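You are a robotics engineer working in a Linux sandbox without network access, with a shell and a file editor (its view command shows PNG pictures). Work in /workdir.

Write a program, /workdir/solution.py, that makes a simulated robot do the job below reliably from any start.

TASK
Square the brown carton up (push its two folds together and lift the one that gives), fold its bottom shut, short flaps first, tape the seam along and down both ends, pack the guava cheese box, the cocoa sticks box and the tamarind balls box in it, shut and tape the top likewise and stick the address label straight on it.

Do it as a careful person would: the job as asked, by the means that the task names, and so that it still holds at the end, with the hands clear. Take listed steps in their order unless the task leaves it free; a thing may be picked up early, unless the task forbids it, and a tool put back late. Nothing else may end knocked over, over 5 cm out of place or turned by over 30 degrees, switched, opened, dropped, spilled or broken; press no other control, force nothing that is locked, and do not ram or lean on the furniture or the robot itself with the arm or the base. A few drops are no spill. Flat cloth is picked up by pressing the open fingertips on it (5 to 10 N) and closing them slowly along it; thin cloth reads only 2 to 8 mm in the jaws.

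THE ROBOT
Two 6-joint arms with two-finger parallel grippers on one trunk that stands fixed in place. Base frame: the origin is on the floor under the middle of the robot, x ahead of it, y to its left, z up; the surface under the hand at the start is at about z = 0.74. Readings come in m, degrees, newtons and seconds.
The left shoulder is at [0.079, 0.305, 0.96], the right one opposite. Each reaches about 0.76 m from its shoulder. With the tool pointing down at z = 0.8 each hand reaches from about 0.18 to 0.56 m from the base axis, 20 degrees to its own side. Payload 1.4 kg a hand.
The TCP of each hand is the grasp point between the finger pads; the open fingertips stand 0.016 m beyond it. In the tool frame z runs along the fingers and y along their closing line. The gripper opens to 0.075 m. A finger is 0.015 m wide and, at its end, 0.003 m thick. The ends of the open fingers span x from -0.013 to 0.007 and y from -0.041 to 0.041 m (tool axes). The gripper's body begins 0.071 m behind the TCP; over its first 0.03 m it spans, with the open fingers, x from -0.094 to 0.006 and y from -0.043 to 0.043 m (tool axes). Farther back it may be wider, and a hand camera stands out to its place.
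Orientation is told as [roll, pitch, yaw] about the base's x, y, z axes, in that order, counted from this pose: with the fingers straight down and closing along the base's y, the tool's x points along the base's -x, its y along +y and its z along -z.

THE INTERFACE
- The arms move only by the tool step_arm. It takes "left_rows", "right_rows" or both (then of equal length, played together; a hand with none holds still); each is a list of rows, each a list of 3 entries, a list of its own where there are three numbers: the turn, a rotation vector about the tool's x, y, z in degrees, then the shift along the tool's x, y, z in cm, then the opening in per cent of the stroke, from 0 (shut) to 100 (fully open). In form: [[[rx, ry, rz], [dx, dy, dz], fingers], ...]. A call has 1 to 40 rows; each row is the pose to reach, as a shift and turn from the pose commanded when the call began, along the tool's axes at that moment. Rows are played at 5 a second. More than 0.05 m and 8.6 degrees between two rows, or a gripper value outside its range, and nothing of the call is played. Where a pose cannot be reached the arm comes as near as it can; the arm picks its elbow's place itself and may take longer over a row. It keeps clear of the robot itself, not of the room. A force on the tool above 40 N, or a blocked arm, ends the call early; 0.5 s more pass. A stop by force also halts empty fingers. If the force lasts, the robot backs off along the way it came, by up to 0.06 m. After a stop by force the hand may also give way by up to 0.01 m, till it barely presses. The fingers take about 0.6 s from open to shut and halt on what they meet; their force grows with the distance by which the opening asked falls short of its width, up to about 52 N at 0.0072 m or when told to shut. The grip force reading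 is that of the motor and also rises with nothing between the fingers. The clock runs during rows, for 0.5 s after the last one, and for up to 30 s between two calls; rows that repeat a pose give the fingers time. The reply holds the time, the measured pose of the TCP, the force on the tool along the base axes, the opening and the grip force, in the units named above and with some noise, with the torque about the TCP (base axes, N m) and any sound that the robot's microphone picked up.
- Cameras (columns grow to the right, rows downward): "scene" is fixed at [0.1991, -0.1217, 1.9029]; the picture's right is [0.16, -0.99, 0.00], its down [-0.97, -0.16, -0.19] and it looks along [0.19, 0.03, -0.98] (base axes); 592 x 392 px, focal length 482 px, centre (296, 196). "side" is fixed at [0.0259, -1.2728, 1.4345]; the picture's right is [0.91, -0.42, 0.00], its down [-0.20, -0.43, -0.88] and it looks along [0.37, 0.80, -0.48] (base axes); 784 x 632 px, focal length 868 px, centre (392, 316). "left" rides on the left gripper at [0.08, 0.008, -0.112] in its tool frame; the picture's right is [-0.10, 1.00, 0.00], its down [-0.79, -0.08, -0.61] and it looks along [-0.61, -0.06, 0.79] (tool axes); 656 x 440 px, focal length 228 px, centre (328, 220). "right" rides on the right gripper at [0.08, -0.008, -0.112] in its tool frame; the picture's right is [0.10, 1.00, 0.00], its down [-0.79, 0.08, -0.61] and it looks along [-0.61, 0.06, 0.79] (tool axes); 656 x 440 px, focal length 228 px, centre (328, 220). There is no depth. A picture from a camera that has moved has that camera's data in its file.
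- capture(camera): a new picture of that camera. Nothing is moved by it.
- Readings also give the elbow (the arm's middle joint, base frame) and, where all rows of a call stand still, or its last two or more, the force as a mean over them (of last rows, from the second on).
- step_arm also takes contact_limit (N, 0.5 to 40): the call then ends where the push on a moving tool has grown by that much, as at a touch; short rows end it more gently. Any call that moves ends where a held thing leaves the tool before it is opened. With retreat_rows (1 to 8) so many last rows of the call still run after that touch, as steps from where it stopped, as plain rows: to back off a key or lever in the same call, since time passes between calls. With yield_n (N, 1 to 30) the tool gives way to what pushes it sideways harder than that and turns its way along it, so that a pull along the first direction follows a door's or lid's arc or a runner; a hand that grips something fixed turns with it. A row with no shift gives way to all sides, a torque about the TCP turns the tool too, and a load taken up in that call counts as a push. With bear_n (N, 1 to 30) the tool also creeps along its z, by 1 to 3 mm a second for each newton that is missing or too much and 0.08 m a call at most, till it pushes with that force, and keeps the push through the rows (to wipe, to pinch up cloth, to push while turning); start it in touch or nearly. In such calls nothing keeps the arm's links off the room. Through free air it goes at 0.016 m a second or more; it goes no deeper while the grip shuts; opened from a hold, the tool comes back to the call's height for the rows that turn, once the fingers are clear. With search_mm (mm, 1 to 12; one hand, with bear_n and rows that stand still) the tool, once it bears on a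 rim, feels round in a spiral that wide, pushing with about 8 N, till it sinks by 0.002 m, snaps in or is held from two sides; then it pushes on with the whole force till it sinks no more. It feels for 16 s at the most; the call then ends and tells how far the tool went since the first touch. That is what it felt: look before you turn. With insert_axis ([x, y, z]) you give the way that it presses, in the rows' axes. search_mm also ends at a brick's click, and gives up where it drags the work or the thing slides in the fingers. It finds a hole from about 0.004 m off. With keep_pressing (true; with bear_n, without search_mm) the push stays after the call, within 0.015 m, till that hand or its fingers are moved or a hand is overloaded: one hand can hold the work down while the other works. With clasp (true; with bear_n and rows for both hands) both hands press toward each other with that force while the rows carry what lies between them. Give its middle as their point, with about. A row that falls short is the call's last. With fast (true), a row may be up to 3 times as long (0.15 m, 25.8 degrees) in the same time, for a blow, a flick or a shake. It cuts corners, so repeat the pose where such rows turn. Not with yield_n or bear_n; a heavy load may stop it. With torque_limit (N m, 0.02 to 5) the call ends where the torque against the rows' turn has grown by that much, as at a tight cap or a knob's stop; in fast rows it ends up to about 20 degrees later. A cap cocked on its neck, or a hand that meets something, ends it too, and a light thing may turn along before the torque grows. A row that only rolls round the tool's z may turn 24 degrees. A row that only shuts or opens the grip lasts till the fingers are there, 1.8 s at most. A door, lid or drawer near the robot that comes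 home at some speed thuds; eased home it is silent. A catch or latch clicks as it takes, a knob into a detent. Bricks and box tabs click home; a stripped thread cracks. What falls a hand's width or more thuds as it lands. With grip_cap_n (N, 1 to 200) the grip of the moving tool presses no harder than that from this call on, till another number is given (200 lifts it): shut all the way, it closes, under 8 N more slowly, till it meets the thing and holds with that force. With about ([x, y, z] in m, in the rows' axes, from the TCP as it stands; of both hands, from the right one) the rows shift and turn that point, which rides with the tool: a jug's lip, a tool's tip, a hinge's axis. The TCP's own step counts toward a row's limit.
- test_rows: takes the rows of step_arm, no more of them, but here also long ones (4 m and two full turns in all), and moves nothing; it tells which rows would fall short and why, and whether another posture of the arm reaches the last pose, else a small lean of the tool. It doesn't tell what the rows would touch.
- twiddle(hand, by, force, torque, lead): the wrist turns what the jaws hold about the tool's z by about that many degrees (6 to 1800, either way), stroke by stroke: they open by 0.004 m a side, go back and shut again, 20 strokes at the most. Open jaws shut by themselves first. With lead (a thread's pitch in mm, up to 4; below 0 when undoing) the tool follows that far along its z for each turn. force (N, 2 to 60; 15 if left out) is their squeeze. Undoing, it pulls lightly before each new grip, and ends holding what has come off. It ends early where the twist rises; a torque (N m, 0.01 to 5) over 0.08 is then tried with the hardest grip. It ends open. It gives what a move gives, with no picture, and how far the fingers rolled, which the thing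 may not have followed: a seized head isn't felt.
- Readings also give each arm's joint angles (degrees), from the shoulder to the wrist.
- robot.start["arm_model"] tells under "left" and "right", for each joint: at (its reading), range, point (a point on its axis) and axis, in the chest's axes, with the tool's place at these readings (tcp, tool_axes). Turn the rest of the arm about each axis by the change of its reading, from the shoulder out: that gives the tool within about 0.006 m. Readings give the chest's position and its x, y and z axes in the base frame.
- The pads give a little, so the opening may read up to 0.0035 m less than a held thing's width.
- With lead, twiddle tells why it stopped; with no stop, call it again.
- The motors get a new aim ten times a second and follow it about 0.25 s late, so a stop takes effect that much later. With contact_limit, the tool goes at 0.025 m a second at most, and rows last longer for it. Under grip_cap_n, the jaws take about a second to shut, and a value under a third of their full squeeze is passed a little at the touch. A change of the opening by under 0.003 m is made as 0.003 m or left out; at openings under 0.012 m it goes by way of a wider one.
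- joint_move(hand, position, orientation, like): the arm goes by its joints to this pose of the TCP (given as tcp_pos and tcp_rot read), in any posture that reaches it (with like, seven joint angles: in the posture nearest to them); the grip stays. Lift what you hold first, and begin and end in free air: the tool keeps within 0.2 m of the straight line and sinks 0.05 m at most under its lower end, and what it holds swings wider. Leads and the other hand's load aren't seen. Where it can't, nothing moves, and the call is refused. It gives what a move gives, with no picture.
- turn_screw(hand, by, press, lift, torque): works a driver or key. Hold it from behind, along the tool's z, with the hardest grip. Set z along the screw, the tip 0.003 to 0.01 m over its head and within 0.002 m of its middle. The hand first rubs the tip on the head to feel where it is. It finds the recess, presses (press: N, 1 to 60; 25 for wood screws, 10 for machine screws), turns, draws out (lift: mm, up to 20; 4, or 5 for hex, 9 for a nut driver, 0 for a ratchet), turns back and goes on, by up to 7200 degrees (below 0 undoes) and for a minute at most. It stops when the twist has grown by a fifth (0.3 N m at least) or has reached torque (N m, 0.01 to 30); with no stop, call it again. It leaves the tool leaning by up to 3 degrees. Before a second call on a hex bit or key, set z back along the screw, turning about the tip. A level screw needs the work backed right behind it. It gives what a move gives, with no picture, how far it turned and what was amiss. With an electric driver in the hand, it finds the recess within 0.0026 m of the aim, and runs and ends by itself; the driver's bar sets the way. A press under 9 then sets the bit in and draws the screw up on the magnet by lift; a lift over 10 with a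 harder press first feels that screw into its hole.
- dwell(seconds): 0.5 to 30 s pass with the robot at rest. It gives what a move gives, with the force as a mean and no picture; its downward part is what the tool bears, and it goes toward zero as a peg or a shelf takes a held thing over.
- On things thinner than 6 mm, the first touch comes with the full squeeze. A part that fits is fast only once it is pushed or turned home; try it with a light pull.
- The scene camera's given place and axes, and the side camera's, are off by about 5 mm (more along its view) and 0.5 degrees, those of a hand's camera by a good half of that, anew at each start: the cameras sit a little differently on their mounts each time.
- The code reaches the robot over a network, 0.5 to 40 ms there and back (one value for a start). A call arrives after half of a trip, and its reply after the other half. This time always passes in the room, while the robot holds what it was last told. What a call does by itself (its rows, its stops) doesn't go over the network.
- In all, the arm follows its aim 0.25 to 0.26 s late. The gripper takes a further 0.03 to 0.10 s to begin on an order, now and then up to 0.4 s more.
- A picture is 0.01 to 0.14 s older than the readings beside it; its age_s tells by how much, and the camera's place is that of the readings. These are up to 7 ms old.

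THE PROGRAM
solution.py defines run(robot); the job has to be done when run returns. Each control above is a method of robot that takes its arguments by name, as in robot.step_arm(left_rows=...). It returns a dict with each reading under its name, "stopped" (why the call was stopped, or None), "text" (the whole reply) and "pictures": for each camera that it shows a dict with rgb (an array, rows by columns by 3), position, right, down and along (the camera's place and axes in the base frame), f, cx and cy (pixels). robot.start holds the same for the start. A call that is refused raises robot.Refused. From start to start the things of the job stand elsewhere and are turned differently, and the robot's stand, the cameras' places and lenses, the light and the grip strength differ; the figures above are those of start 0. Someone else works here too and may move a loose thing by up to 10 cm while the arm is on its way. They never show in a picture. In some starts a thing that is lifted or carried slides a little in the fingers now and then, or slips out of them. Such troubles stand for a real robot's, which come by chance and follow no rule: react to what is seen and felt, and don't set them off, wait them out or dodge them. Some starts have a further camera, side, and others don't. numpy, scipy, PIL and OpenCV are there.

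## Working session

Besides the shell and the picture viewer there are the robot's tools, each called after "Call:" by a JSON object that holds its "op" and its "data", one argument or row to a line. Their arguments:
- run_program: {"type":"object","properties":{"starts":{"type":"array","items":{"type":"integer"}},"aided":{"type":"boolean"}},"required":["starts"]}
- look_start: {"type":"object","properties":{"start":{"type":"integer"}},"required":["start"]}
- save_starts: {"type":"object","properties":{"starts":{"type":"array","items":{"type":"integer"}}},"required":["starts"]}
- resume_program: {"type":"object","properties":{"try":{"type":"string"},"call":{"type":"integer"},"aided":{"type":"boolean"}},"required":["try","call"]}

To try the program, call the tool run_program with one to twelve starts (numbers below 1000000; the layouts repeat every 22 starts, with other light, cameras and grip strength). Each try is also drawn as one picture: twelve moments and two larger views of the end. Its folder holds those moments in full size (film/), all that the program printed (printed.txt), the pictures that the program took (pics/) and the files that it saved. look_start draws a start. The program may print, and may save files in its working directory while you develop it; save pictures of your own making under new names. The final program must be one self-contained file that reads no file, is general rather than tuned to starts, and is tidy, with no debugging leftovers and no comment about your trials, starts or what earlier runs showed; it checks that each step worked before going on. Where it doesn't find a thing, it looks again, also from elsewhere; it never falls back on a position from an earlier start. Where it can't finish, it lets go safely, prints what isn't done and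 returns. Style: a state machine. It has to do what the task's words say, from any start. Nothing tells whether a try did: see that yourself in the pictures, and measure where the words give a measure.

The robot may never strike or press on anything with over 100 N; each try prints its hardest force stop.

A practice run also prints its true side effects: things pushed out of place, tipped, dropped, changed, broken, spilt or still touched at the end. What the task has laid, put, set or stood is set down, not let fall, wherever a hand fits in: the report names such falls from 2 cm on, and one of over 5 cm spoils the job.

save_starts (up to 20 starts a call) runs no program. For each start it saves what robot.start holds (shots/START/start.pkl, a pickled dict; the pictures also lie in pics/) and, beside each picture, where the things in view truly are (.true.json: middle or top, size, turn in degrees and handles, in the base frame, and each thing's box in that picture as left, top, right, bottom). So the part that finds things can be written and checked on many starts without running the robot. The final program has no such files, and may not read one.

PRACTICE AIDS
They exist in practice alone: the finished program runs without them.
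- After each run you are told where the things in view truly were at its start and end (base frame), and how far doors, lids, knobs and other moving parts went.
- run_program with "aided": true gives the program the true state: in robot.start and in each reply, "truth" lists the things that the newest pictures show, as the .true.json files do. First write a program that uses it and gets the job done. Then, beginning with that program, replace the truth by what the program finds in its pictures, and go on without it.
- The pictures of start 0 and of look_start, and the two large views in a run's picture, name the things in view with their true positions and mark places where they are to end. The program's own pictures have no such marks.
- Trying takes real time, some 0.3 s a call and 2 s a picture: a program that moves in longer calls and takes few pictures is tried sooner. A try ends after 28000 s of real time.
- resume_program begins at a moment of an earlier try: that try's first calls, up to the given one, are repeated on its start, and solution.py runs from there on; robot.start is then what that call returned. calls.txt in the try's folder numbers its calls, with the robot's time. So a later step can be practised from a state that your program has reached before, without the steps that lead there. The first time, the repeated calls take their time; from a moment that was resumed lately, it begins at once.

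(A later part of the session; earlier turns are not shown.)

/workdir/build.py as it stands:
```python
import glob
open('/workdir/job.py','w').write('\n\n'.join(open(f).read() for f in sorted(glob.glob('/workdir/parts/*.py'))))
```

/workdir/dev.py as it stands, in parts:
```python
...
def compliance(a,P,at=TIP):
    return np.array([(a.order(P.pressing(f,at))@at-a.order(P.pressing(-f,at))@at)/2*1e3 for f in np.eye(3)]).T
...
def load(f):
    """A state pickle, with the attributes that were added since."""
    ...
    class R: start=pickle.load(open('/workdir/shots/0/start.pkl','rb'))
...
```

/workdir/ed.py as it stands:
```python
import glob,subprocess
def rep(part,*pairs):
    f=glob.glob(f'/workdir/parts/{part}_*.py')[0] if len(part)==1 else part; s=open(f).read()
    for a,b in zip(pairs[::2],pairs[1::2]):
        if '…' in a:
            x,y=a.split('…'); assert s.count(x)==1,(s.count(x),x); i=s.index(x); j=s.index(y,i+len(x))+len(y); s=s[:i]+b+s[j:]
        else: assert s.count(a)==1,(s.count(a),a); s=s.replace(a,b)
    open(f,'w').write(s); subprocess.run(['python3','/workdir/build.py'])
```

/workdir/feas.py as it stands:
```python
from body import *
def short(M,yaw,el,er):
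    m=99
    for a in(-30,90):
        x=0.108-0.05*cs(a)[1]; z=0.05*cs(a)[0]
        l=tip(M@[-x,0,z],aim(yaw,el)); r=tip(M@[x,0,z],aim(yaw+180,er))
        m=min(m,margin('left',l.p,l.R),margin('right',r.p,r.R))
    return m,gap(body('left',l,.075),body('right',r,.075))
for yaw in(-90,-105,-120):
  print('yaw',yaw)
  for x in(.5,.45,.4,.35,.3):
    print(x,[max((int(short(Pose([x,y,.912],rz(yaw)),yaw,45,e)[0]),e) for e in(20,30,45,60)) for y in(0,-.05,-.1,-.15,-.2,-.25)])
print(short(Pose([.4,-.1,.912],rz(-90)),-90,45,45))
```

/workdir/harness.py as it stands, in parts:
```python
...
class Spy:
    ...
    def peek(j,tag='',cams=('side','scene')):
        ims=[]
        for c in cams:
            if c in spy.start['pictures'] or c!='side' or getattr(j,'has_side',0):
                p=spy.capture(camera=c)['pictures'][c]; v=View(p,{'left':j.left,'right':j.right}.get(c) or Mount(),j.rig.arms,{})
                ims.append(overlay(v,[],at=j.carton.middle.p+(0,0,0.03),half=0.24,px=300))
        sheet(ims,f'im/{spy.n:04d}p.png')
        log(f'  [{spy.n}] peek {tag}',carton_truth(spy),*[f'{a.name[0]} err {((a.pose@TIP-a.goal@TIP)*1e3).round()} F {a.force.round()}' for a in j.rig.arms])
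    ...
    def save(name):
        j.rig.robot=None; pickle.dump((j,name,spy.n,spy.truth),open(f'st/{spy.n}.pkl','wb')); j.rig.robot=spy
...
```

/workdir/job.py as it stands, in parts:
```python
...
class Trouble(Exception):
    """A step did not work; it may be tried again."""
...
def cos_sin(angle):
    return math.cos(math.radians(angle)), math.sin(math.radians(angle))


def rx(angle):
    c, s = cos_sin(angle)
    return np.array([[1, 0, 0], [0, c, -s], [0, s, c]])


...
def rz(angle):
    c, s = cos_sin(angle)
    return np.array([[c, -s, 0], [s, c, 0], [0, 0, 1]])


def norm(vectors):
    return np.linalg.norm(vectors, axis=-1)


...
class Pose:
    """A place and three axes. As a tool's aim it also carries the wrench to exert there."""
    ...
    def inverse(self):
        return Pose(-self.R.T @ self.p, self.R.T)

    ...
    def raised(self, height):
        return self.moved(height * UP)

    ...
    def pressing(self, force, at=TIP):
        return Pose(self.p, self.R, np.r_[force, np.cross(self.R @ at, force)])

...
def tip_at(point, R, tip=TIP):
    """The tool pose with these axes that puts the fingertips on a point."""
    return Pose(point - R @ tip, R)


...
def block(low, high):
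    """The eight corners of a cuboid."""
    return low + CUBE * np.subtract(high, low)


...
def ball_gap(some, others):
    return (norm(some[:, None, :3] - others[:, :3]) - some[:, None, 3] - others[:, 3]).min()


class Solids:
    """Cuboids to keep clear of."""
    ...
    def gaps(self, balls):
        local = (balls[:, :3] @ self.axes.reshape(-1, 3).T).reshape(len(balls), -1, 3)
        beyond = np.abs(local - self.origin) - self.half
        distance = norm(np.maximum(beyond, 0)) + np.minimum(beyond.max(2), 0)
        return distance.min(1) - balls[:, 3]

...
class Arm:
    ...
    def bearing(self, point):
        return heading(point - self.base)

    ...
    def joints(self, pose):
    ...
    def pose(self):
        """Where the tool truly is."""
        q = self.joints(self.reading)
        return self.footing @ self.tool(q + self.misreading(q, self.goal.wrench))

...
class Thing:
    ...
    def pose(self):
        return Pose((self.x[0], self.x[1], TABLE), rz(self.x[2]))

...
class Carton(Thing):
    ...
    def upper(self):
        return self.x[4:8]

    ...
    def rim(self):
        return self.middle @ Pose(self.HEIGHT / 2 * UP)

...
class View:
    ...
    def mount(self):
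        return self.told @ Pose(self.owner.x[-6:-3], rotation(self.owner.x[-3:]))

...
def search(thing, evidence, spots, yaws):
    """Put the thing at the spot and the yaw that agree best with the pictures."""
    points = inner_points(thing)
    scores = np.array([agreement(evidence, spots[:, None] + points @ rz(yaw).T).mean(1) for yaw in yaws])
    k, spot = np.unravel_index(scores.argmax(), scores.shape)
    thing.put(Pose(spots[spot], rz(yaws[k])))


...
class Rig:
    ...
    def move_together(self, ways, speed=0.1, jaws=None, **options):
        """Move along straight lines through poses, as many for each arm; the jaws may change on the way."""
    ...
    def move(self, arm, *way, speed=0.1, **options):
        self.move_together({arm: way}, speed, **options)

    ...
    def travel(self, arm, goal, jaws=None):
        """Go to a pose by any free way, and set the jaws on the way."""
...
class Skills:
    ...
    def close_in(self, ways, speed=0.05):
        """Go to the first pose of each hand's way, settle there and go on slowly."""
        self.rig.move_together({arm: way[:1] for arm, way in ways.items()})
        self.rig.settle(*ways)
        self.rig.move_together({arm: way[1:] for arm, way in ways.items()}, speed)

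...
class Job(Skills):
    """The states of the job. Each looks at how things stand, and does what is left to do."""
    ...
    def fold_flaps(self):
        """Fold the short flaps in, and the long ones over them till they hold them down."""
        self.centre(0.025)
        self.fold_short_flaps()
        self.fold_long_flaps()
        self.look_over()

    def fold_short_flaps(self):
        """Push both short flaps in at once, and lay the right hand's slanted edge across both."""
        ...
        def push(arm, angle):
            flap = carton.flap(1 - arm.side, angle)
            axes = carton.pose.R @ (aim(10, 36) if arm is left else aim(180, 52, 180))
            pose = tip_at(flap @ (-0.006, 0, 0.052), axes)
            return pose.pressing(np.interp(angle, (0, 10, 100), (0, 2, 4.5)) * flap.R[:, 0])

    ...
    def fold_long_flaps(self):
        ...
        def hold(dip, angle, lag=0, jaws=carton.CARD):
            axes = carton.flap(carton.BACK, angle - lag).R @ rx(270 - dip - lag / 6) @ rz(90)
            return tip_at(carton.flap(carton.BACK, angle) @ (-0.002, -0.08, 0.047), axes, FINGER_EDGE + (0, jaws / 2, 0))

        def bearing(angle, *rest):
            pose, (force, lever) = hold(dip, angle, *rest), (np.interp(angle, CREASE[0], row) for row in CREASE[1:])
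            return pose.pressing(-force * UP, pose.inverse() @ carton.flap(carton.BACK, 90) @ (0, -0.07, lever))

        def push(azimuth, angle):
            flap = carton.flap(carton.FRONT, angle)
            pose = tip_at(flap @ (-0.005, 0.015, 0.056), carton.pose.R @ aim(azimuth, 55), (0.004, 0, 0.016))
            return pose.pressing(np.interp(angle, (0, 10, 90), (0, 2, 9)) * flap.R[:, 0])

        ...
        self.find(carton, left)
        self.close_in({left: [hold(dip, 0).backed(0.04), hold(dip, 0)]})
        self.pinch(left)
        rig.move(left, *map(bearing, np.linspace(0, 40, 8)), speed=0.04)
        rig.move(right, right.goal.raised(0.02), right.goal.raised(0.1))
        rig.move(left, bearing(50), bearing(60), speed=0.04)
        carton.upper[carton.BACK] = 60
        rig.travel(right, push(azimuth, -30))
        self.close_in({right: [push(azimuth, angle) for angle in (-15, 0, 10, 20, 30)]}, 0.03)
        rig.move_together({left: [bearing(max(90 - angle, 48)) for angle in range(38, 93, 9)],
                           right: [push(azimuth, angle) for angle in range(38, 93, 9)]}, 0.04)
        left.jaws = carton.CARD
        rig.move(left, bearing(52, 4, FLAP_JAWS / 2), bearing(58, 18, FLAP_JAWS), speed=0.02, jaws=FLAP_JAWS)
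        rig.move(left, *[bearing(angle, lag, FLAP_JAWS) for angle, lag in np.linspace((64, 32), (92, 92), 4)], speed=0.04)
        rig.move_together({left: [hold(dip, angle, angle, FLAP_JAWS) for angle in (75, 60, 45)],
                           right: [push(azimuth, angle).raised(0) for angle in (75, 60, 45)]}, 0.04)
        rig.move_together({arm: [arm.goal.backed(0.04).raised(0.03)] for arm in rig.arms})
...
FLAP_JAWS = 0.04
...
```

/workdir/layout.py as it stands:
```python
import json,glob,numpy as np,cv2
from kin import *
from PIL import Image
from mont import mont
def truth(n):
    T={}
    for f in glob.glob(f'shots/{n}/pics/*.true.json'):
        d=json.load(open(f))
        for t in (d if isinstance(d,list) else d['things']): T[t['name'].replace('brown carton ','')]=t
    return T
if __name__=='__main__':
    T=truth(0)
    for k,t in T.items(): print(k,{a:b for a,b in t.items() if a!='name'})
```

```bash
cd /workdir && python3 - <<'E'
from ed import rep
rep('h','''        by its end, turns it most of the way, opens and bears down on it; the right then pushes the near one.
''','''        by its end and turns it halfway, the right pushes the near one down, and the left opens
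        and bears down on both.
''','''        rig.move(left, bearing(50), bearing(60), speed=0.04)
…for angle in (75, 60, 45)],
''','''        rig.move(left, bearing(50), bearing(60), speed=0.04)
        carton.upper[carton.BACK] = 60
        rig.travel(right, push(azimuth, -30))
        self.close_in({right: [push(azimuth, angle) for angle in (-15, 0, 10, 20, 30)]}, 0.03)
        rig.move_together({left: [bearing(max(90 - angle, 48)) for angle in range(38, 93, 9)],
                           right: [push(azimuth, angle) for angle in range(38, 93, 9)]}, 0.04)
        left.jaws = carton.CARD
        rig.move(left, bearing(52, 4, FLAP_JAWS / 2), bearing(58, 18, FLAP_JAWS), speed=0.02, jaws=FLAP_JAWS)
        rig.move(left, *[bearing(angle, lag, FLAP_JAWS) for angle, lag in np.linspace((64, 32), (92, 92), 4)], speed=0.04)
        rig.move_together({left: [hold(dip, angle, angle, FLAP_JAWS) for angle in (75, 60, 45)],
''')
E
cat > exp.py <<'E'
from dev import *
import inspect,textwrap,harness
def run(j,log,save):
    src=textwrap.dedent(inspect.getsource(Job.fold_long_flaps))
    src=src[:src.index('    self.close_in({right: [push(azimuth, angle) for angle in (-15')]+'''
    log(dip,azimuth,np.diag(compliance(right,push(azimuth,20))),np.diag(compliance(left,hold(dip,60))))
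    self.close_in({right: [push(azimuth, angle) for angle in (-15, -5)]}, 0.03)
    def show(tag):
        self.peek(tag,('left','right','side')); T=rig.robot.truth
        log('     ',[T[k+' bottom flap']['now'] for k in('left','front','right','back')])
    show('0')
    for a,f in ((10,2),(18,4),(22,6),(26,8),(30,10)):
        F=f*carton.pose.R[:,1]; b=bearing(60); w=b.wrench+b.pressing(-0.7*F,b.inverse()@carton.rim@(-0.03,0.07,0)).wrench; b.wrench=w
        rig.move_together({left:[b],right:[push(azimuth,a).pressing(F)]},0.03); show(f'{a},{f}')
'''
    d=dict(vars(job),compliance=compliance,log=log); exec(src,d)
    j.fold_short_flaps(); d['fold_long_flaps'](j)
E
EXP=1 ./R 096_start1 192; grep -n "def pressing" -A8 job.py
```

```text
/workdir/runs/096_start1/st/192.pkl
107:    def pressing(self, force, at=TIP):
108-        return Pose(self.p, self.R, np.r_[force, np.cross(self.R @ at, force)])
109-
110-    def turn_to(self, other):
111-        return Rotation.from_matrix(self.R.T @ other.R).as_rotvec(degrees=True)
112-
113-    def toward(self, other, share):
114-        return Pose(self.p + (other.p - self.p) * share,
115-                    self.R @ rotation(self.turn_to(other) * share),
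```

Call:
{"op": "resume_program", "data": {
  "try": "096_start1",
  "call": 192,
  "aided": true
}}

```text
start 1: the program ran to its end; ended at 388 s after 52 calls; force stops 0; side effects: parcel back bottom is still touched; picture: runs/102_start1/film.png
truly, at the start (base frame, m): brown carton middle [0.296, -0.156, 0.742], turned -109.0 degrees; guava cheese box middle [0.278, 0.185, 0.756], turned 98.0 degrees; brown carton inside top [0.254, -0.142, 0.813], turned -109.0 degrees; cocoa sticks box middle [0.362, 0.065, 0.758], turned 5.0 degrees; tamarind balls box middle [0.2, 0.041, 0.759], turned -131.0 degrees; address label middle [0.421, 0.176, 0.815], turned -94.0 degrees; brown carton left wall middle [0.307, -0.123, 0.748], turned to 2.0 degrees (shut 90.0, open 0.0); brown carton left top flap middle [0.386, -0.149, 0.748], turned to 0.0 degrees (shut 90.0, open 0.0); brown carton left bottom flap middle [0.229, -0.096, 0.748], turned to 0.0 degrees (shut 90.0, open 0.0); brown carton front top flap middle [0.378, -0.183, 0.742], turned to 0.0 degrees (shut 90.0, open 0.0); brown carton front bottom flap middle [0.214, -0.128, 0.742], turned to 0.0 degrees (shut 90.0, open 0.0); brown carton back wall middle [0.252, -0.289, 0.751], turned to 178.0 degrees (shut 90.0, open 0.0); brown carton back top flap middle [0.334, -0.316, 0.751], turned to 0.0 degrees (shut 90.0, open 0.0); brown carton back bottom flap middle [0.17, -0.261, 0.751], turned to 0.0 degrees (shut 90.0, open 0.0); brown carton right wall middle [0.241, -0.322, 0.744], turned to 2.0 degrees (shut 90.0, open 0.0); brown carton right top flap middle [0.319, -0.348, 0.744], turned to -0.0 degrees (shut 90.0, open 0.0)
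truly, at the end (base frame, m): brown carton middle [0.34, -0.114, 0.861], turned -93.0 degrees; guava cheese box middle [0.278, 0.185, 0.756], turned 98.0 degrees; brown carton inside top [0.412, -0.118, 0.906], turned -93.0 degrees; cocoa sticks box middle [0.34, 0.301, 0.758], turned -60.0 degrees; tamarind balls box middle [0.2, 0.041, 0.759], turned -131.0 degrees; address label middle [0.421, 0.176, 0.815], turned -94.0 degrees; brown carton left bottom flap middle [0.414, -0.048, 0.91], turned to 86.8 degrees (shut 90.0, open 0.0); brown carton left wall middle [0.417, -0.013, 0.861], turned to 88.2 degrees (shut 90.0, open 0.0); brown carton front bottom flap middle [0.345, -0.114, 0.947], turned to 8.4 degrees (shut 90.0, open 0.0); brown carton back bottom flap middle [0.452, -0.124, 0.929], turned to 61.8 degrees (shut 90.0, open 0.0); brown carton right bottom flap middle [0.409, -0.191, 0.909], turned to 88.6 degrees (shut 90.0, open 0.0); brown carton back wall middle [0.484, -0.125, 0.861], turned to 91.8 degrees (shut 90.0, open 0.0); brown carton left top flap middle [0.417, -0.013, 0.779], turned to 0.0 degrees (shut 90.0, open 0.0); brown carton right wall middle [0.407, -0.226, 0.861], turned to 88.2 degrees (shut 90.0, open 0.0); brown carton back top flap middle [0.485, -0.125, 0.775], turned to -1.9 degrees (shut 90.0, open 0.0); brown carton front top flap middle [0.342, -0.114, 0.775], turned to 3.4 degrees (shut 90.0, open 0.0)
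truly, parts that move: brown carton left wall turns from 90 (shut) to 0 (open) degrees: 2 at the start, 2 to 88.2 on the way, 88.2 at the end; brown carton left top flap turns from 90 (shut) to 0 (open) degrees: 0 at the start, 0 to 0 on the way, 0 at the end; brown carton left bottom flap turns from 90 (shut) to 0 (open) degrees: 0 at the start, 0 to 93 on the way, 86.8 at the end; brown carton front top flap turns from 90 (shut) to 0 (open) degrees: 0 at the start, 0 to 3.4 on the way, 3.4 at the end; brown carton front bottom flap turns from 90 (shut) to 0 (open) degrees: 0 at the start, 0 to 22.8 on the way, 8.4 at the end; brown carton back wall turns from 90 (shut) to 0 (open) degrees: 178 at the start, 91.8 to 178 on the way, 91.8 at the end; brown carton back top flap turns from 90 (shut) to 0 (open) degrees: 0 at the start, -1.9 to 3.6 on the way, -1.9 at the end; brown carton back bottom flap turns from 90 (shut) to 0 (open) degrees: 0 at the start, -0.2 to 63.3 on the way, 61.8 at the end
```

```bash
cd /workdir && N=13 ./G
```

```text
== runs/102_start1
8 150 [4.846 3.438 1.95] [3.692 1.038 4.997]
 [224] peek 0 [.422 -.115 .862] -90.0 w87.2 b 86 -0 89 61 top 0 1 _ 3 l err [-1 -0 0] F [-0 1 8] r err [1 1 -1] F [-4 -1 -2]
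 [86.2, -.0, 88.9, 61.3]
 [228] peek 10,2 [.424 -.115 .862] -90.0 w87.4 b 86 7 89 62 top 0 1 _ 3 l err [-0 -1 1] F [4 -2 7] r err [0 -0 -1] F [-7 -2 -3]
 [86.4, 6.6, 88.9, 61.6]
 [232] peek 18,4 [.425 -.116 .862] -90.0 w87.6 b 86 11 89 62 top 0 1 _ 4 l err [1 -1 0] F [2 1 8] r err [-1 -1 -0] F [-9 -3 -1]
 [86.5, 11.2, 88.9, 62.0]
 [236] peek 22,6 [.425 -.116 .862] -89.0 w87.7 b 87 15 89 62 top 0 1 _ 4 l err [1 -1 0] F [6 -2 8] r err [0 -2 -0] F [-6 -1 1]
 [86.6, 15.4, 88.9, 62.4]
 [240] peek 26,8 [.425 -.116 .863] -90.0 w87.9 b 87 23 89 63 top 0 1 _ 2 l err [2 -1 0] F [7 -2 6] r err [6 -1 2] F [-11 -2 -1]
 [86.9, 22.8, 88.8, 63.3]
 [244] peek 30,10 [.412 -.119 .862] -93.0 w88.2 b 87 8 89 62 top 0 3 _ -2 l err [-8 -5 1] F [2 1 7] r err [38 4 18] F [-6 -2 -2]
 [86.8, 8.4, 88.6, 61.8]
```

```bash
cd /workdir && python3 - <<'E'
from ed import rep
rep('h','''        def bearing(angle, *rest):…lever))
''','''        def bearing(angle, *rest, pull=0):
            pose, (down, lever) = hold(dip, angle, *rest), (np.interp(angle, CREASE[0], row) for row in CREASE[1:])
            return pose.pressing(carton.pose.R @ (0, -pull, -down), pose.inverse() @ carton.flap(carton.BACK, 90) @ (0, -0.07, lever))
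''','''        def push(azimuth, angle):
            flap = carton.flap(carton.FRONT, angle)
            pose = tip_at(flap @ (-0.005, 0.015, 0.056), carton.pose.R @ aim(azimuth, 55), (0.004, 0, 0.016))
            return pose.pressing(np.interp(angle, (0, 10, 90), (0, 2, 9)) * flap.R[:, 0])
''','''        def push(azimuth, angle, force=0):
            flap = carton.flap(carton.FRONT, angle)
            pose = tip_at(flap @ (-0.003, 0.015, 0.054), carton.pose.R @ aim(azimuth, 55), (0.004, 0, 0.016))
            return pose.pressing(force * flap.R[:, 0])
''','''        self.close_in({right: [push(azimuth, angle) for angle in (-15, 0, 10, 20, 30)]}, 0.03)
…range(38, 93, 9)]}, 0.04)
''','''        self.close_in({right: [push(azimuth, -15), push(azimuth, 0), push(azimuth, 10, 3)]}, 0.03)
        force = 5
        for angle in (17, 24, 31, 39, 47, 56, 65, 74, 83, 92, 92):
            rig.move_together({left: [bearing(np.clip(90 - angle, 50, 60), pull=0.7 * force * cos_sin(angle)[0])],
                               right: [push(azimuth, angle, force)]}, 0.04)
            force += np.clip(200 * (right.lag - left.lag) @ carton.flap(carton.FRONT, angle).R[:, 0], -1.5, 1.5) + 0.3
''',"right: [push(azimuth, angle).raised(0) for angle in (75, 60, 45)]","right: [push(azimuth, angle) for angle in (75, 60, 45)]")
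rep('b','''    def balls(self, q, jaws=None):''','''    @property
    def lag(self):
        """By how much the fingertips fall short of their goal."""
        return self.goal @ TIP - self.pose @ TIP

    def balls(self, q, jaws=None):''')
rep('f',"short = (goal @ TIP - arm.pose @ TIP) * (1, 1, 0)","short = arm.lag * (1, 1, 0)")
E
STEP="fold_long_flaps:4" CAMS="scene" ./R 096_start1 192 "" "lay the carton on its end"
```

```text
/workdir/runs/096_start1/st/192.pkl
```

Call:
{"op": "resume_program", "data": {
  "try": "096_start1",
  "call": 192,
  "aided": true
}}

```text
start 1: the program ran to its end; ended at 541 s after 159 calls; force stops 0; side effects: none; picture: runs/103_start1/film.png
truly, at the start (base frame, m): brown carton middle [0.296, -0.156, 0.742], turned -109.0 degrees; guava cheese box middle [0.278, 0.185, 0.756], turned 98.0 degrees; brown carton inside top [0.254, -0.142, 0.813], turned -109.0 degrees; cocoa sticks box middle [0.362, 0.065, 0.758], turned 5.0 degrees; tamarind balls box middle [0.2, 0.041, 0.759], turned -131.0 degrees; address label middle [0.421, 0.176, 0.815], turned -94.0 degrees; brown carton left wall middle [0.307, -0.123, 0.748], turned to 2.0 degrees (shut 90.0, open 0.0); brown carton left top flap middle [0.386, -0.149, 0.748], turned to 0.0 degrees (shut 90.0, open 0.0); brown carton left bottom flap middle [0.229, -0.096, 0.748], turned to 0.0 degrees (shut 90.0, open 0.0); brown carton front top flap middle [0.378, -0.183, 0.742], turned to 0.0 degrees (shut 90.0, open 0.0); brown carton front bottom flap middle [0.214, -0.128, 0.742], turned to 0.0 degrees (shut 90.0, open 0.0); brown carton back wall middle [0.252, -0.289, 0.751], turned to 178.0 degrees (shut 90.0, open 0.0); brown carton back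 top flap middle [0.334, -0.316, 0.751], turned to 0.0 degrees (shut 90.0, open 0.0); brown carton back bottom flap middle [0.17, -0.261, 0.751], turned to 0.0 degrees (shut 90.0, open 0.0); brown carton right wall middle [0.241, -0.322, 0.744], turned to 2.0 degrees (shut 90.0, open 0.0); brown carton right top flap middle [0.319, -0.348, 0.744], turned to -0.0 degrees (shut 90.0, open 0.0)
truly, at the end (base frame, m): brown carton middle [0.348, -0.119, 0.861], turned -87.0 degrees; guava cheese box middle [0.278, 0.185, 0.756], turned 98.0 degrees; brown carton inside top [0.42, -0.115, 0.906], turned -87.0 degrees; cocoa sticks box middle [0.34, 0.301, 0.758], turned -60.0 degrees; tamarind balls box middle [0.2, 0.041, 0.759], turned -131.0 degrees; address label middle [0.421, 0.176, 0.815], turned -94.0 degrees; red tape gun middle [0.344, -0.551, 0.769], turned 29.0 degrees; brown carton right wall middle [0.426, -0.223, 0.861], turned to 88.9 degrees (shut 90.0, open 0.0); brown carton right top flap middle [0.425, -0.223, 0.779], turned to 0.0 degrees (shut 90.0, open 0.0); brown carton right bottom flap middle [0.424, -0.188, 0.908], turned to 90.0 degrees (shut 90.0, open 0.0)
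truly, parts that move: brown carton left wall turns from 90 (shut) to 0 (open) degrees: 2 at the start, 2 to 88.9 on the way, 88.9 at the end; brown carton left top flap turns from 90 (shut) to 0 (open) degrees: 0 at the start, 0 to 0 on the way, 0 at the end; brown carton left bottom flap turns from 90 (shut) to 0 (open) degrees: 0 at the start, 0 to 93.8 on the way, 90 at the end; brown carton front top flap turns from 90 (shut) to 0 (open) degrees: 0 at the start, -0.4 to 5 on the way, -0.4 at the end; brown carton front bottom flap turns from 90 (shut) to 0 (open) degrees: 0 at the start, 0 to 90.4 on the way, 90.3 at the end; brown carton back wall turns from 90 (shut) to 0 (open) degrees: 178 at the start, 91.1 to 178 on the way, 91.1 at the end; brown carton back top flap turns from 90 (shut) to 0 (open) degrees: 0 at the start, -0.7 to 5.2 on the way, 1.6 at the end; brown carton back bottom flap turns from 90 (shut) to 0 (open) degrees: 0 at the start, -0.5 to 90.3 on the way, 90.3 at the end
```

```bash
cd /workdir && N=30 ./G | sed -E 's/peek fold_long_flaps//; s/ F \[[^]]*\]//g'
```

```text
== runs/103_start1
 [220] :1941/2 [.419 -.115 .862] -90.0 w87.5 b 83 0 88 39 top 0 1 _ 1 l err [-1 -0 2] r err [0 1 -0]
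 [222] :1942/2 [.422 -.115 .862] -90.0 w87.2 b 86 0 89 60 top 0 0 _ 3 l err [-0 -0 1] r err [0 1 -0]
 [228] :1948/1 [.426 -.117 .862] -89.0 w87.7 b 86 12 89 61 top 0 0 _ 4 l err [3 -0 0] r err [0 -3 -1]
 [230] :1948/1 [.426 -.116 .862] -89.0 w87.8 b 87 17 89 61 top 0 0 _ 4 l err [3 0 0] r err [-1 -2 -1]
 [232] :1948/1 [.427 -.116 .862] -89.0 w88.0 b 87 22 89 61 top 0 0 _ 5 l err [3 0 -0] r err [-2 -2 -1]
 [234] :1948/1 [.427 -.117 .862] -89.0 w88.2 b 87 31 88 53 top 0 0 _ 5 l err [3 0 0] r err [0 -3 -1]
 [236] :1948/1 [.428 -.117 .862] -89.0 w88.4 b 87 39 88 52 top 0 0 _ 5 l err [4 0 1] r err [1 -3 -1]
 [238] :1948/1 [.427 -.117 .862] -89.0 w88.5 b 88 50 88 52 top 0 0 _ 5 l err [3 0 0] r err [3 -2 -1]
 [240] :1948/1 [.427 -.117 .862] -89.0 w88.6 b 88 61 88 52 top 0 0 _ 5 l err [4 0 0] r err [3 -2 -1]
 [242] :1948/1 [.427 -.117 .862] -89.0 w88.6 b 89 72 88 52 top 0 1 _ 4 l err [3 1 1] r err [3 -1 -1]
 [244] :1948/1 [.427 -.117 .862] -89.0 w88.6 b 89 83 89 52 top 0 1 _ 4 l err [4 1 0] r err [4 -1 -2]
 [246] :1948/1 [.427 -.117 .862] -89.0 w88.6 b 90 90 90 51 top 0 0 _ 5 l err [4 1 1] r err [4 -0 0]
 [248] :1948/1 [.427 -.117 .862] -89.0 w88.6 b 90 90 90 51 top 0 0 _ 5 l err [4 1 1] r err [4 0 0]
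 [250] :1952/2 [.421 -.117 .862] -89.0 w88.6 b 91 90 90 50 top 0 5 _ 0 l err [10 2 -2] r err [-1 0 -0]
 [252] :1953/4 [.421 -.117 .862] -89.0 w88.6 b 90 90 90 85 top 0 5 _ 0 l err [17 2 0] r err [-1 0 0]
 [254] :1954/3 [.419 -.117 .862] -87.0 w88.6 b 88 51 87 42 top 0 2 _ -1 l err [2 1 -0] r err [0 1 -2]
 [256] :1956/1 [.419 -.117 .862] -87.0 w88.6 b 88 51 87 42 top 0 2 _ -1 l err [2 -0 -2] r err [1 -1 -1]
 [263] brown .78 [.408 -.114] -87.2 | [.418 -.117 .862] -87.0 w88.6 b 88 51 87 42 top 0 2 0 -1
 shape .84 [.408 -.117] -87 89 88 49 88 44 -2 1 -0 1
[263] t=410 tape the bottom
 [267] tape .78 [.324 -.551] 28.2 | [.337 -.551 28]
 [277] brown .86 [.409 -.117] -87.5 | [.418 -.117 .861] -87.0 w88.6 b 88 51 87 42 top 0 _ 0 _
 [290] roll [-0 2 0] 3 of 3 open .0218
 [306] roll [-0 2 -1] 6 of 6 open .0218
 [326] roll [-0 2 -2] 6 of 6 open .0218
 [338] roll [-0 2 -2] 3 of 3 open .0218
 [343] heard: snap
[343] t=528 put the tape gun down
 [351] tape .77 [.33 -.552] 28.5 | [.344 -.551 29]
[351] t=541 end, real 276 cpu 8
```

```bash
cd /workdir && python3 - <<'E'
from ed import rep
rep('h','''        rig.move(left, bearing(52, 4, FLAP_JAWS / 2), bearing(58, 18, FLAP_JAWS), speed=0.02, jaws=FLAP_JAWS)
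        rig.move(left, *[bearing(angle, lag, FLAP_JAWS) for angle, lag in np.linspace((64, 32), (92, 92), 4)], speed=0.04)
''','''        rig.move(left, bearing(52, 4, FLAP_JAWS / 2, pull=1.5), bearing(58, 18, FLAP_JAWS, pull=2.5), speed=0.02, jaws=FLAP_JAWS)
        rig.move(left, *[bearing(angle, turn, FLAP_JAWS, pull=pull)
                         for angle, turn, pull in np.linspace((64, 32, 2.5), (92, 92, 1), 4)], speed=0.04)
''','''        def hold(dip, angle, lag=0, jaws=carton.CARD):
            axes = carton.flap(carton.BACK, angle - lag).R @ rx(270 - dip - lag / 6) @ rz(90)''','''        def hold(dip, angle, turn=0, jaws=carton.CARD):
            axes = carton.flap(carton.BACK, angle - turn).R @ rx(270 - dip - turn / 6) @ rz(90)''',"(0, 1.5, 7.5, 10.5)","(0, 1.5, 7.5, 12)")
E
cat > _t.py <<'E'
from dev import *
show(['096_6:69','096_6:78'],half=0.08,px=160,n=10)
j,*_=load('/workdir/runs/096_start7/st/71.pkl'); print(j.world.boxes[2].x)
E
python3 _t.py; S=7 N=100 ./G 096 | head -12; grep -n "body" body.py feas.py layout.py | head
```

```text
096_6:69 tamarind balls box False [  0.358   0.075 -84.446] [np.float64(0.0), np.float64(0.57)]
096_6:78 tamarind balls box False [  0.358   0.075 -84.446] [np.float64(0.72), np.float64(0.51), np.float64(0.49)]
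[ 0.317  0.006 90.203]
== runs/096_start7
[0] t=0 survey the table
 tape(-8,-9,-.3) addr(8,-10,-1.4) brow(-1,-8,-1.6) guav(9,-6,-1.5) coco(5,-7,-1.1) tama(6,-5,-.9)
[47] t=89 lay out the work
[47] t=89 make room
 [52] tamar .73 [.317 .006] 90.2 | [.31 .013 91]
 [58] right hand out of reach, approached as far as the arm can: row 4 (row 4: the arm would meet the robot's body; short by .005 m and .0 degrees)
 TROUBLE: a move was stopped: out of reach ['make_room:1636', 'set_aside:2000', 'carry_box:1316', 'put_down:1287', 'travel:1028', 'move:995', 'stepwise:62', 'move_together:990', 'play:978']
 [62] peek trouble None None w2.0 b 0 0 _ _ top 0 0 _ _ l err [1 -1 -0] F [1 2 2] r err [0 0 0] F [-3 -8 -1]
While trying to make room: a move was stopped: out of reach.
[71] t=141 make room
 [75] tamar .74 [.317 .006] 90.0 | [.309 .013 91]
body.py:16:def body(h,P,o=0.0):
feas.py:1:from body import *
feas.py:8:    return m,gap(body('left',l,.075),body('right',r,.075))
```

View /workdir/tmp/a.png

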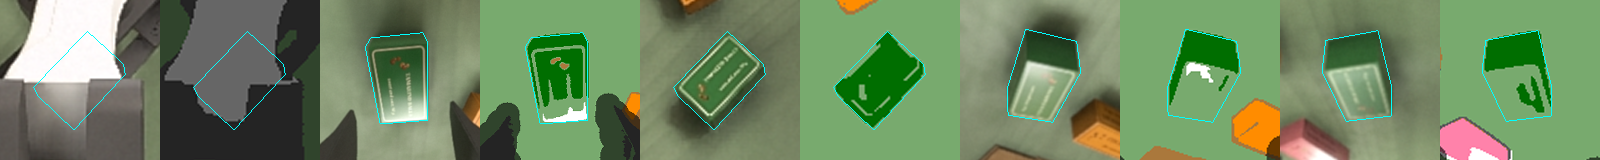

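```bash
cd /workdir && cat > _t.py <<'E'
from dev import *
import json
j,*_=load('/workdir/runs/096_start7/st/71.pkl'); a=j.right
w,t,views,T=pickle.load(open('/workdir/runs/096_start7/im/0075.pkl','rb')); mount=views[1].told
for n in (62,85,108):
  for f in glob.glob(f'/workdir/runs/096_start7/pics/{n:03d}_right.json'):
    d=json.load(open(f)); C=Pose(d['position'],np.column_stack([d['right'],d['down'],d['along']])); P=C@mount.inverse(); q=a.joints(P); B=a.balls(q,0.05)
    g=Solids([block((-0.2,-0.42,0.84),(0.15,0.42,0.89))]).gaps(B); k=np.argsort(g)[:3]
    print(n,P.p,q,k,len(B),g[k],B[k[0]], 'column',(norm(B[:,:2])-B[:,3]).min(),'left',ball_gap(B,j.left.balls(j.left.joints(j.left.goal))))
E
python3 _t.py; ls runs/096_start7/pics | tail -5
```

```text
128_scene.png
129_left.json
129_left.png
130_right.json
130_right.png
```

```bash
cd /workdir && sed -i 's/for n in (62,85,108)/for n in (130,)/' _t.py && python3 _t.py; python3 -c "
from PIL import Image
a=Image.open('runs/096_start7/pics/128_scene.png'); a.save('tmp/a.png')"
```

```text
130 [0.217 0.095 0.802] [ 69.486  47.802  77.495  51.268   3.65  -25.53 ] [42 41 40] 60 [0.011 0.013 0.015] [0.173 0.171 0.867 0.012] column 0.10861560793944641 left 0.1261684336195909
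```

View /workdir/tmp/a.png

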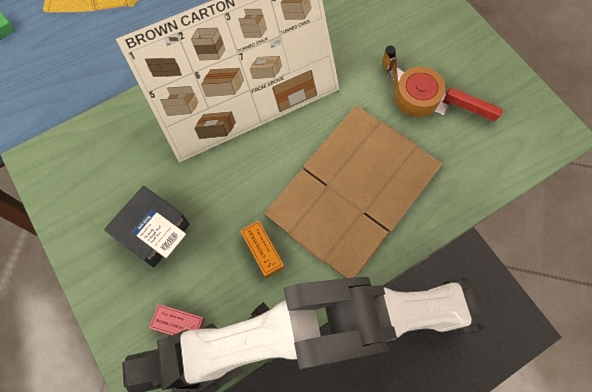

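```bash
cd /workdir && python3 - <<'E'
from ed import rep
rep('f','''        """Run paths of one true pose and one opening a row.

        A stop on the way is trouble, unless it only tells that something has left open jaws.
        """
''','''        """Run paths of one true pose and one opening a row."""
''','''            stop = reply['stopped'] or ('out of reach' if 'out of reach' in reply['text'] else '')
''','''            stop = reply['stopped'] or ''.join(re.findall(r'.*out of reach.*', reply['text']))
''','''            emptied = re.search(…if stop else 40
''','''            if stop and not self.is_harmless(stop):
                raise Trouble(stop)
            done += int(re.search(r'row (\\d+)', stop)[1]) if stop else 40

    def is_harmless(self, stop):
        """Whether a stop only tells that something has left open jaws, or that a row fell a little short."""
        return (any(arm.jaws and f'{arm.name} hand): the held thing left' in stop for arm in self.arms)
                or re.search(r'row \\d.*short by 0\\.00[0-7] m and [0-2]\\.', stop))
''')
rep('e',"block((-0.2, -0.42, 0.84), (0.15, 0.42, 0.89))","block((-0.2, -0.43, 0.83), (0.16, 0.43, 0.9))")
rep('d',"max(0.25, 3 * (votes < -0.2).mean())","max(0.25, 1.2 * (votes < -0.2).mean())",'and little against it','and less against it')
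E
cat > _t.py <<'E'
from dev import *
show(['096_6:69','096_6:78'],half=0.08,px=160,n=10)
E
python3 _t.py; echo '{"fails":1}' > cfg.json
```

```text
096_6:69 tamarind balls box True [  0.359   0.076 -84.866] [np.float64(0.0), np.float64(0.58)]
096_6:78 tamarind balls box True [  0.36    0.075 -85.306] [np.float64(0.59), np.float64(0.51), np.float64(0.46)]
```

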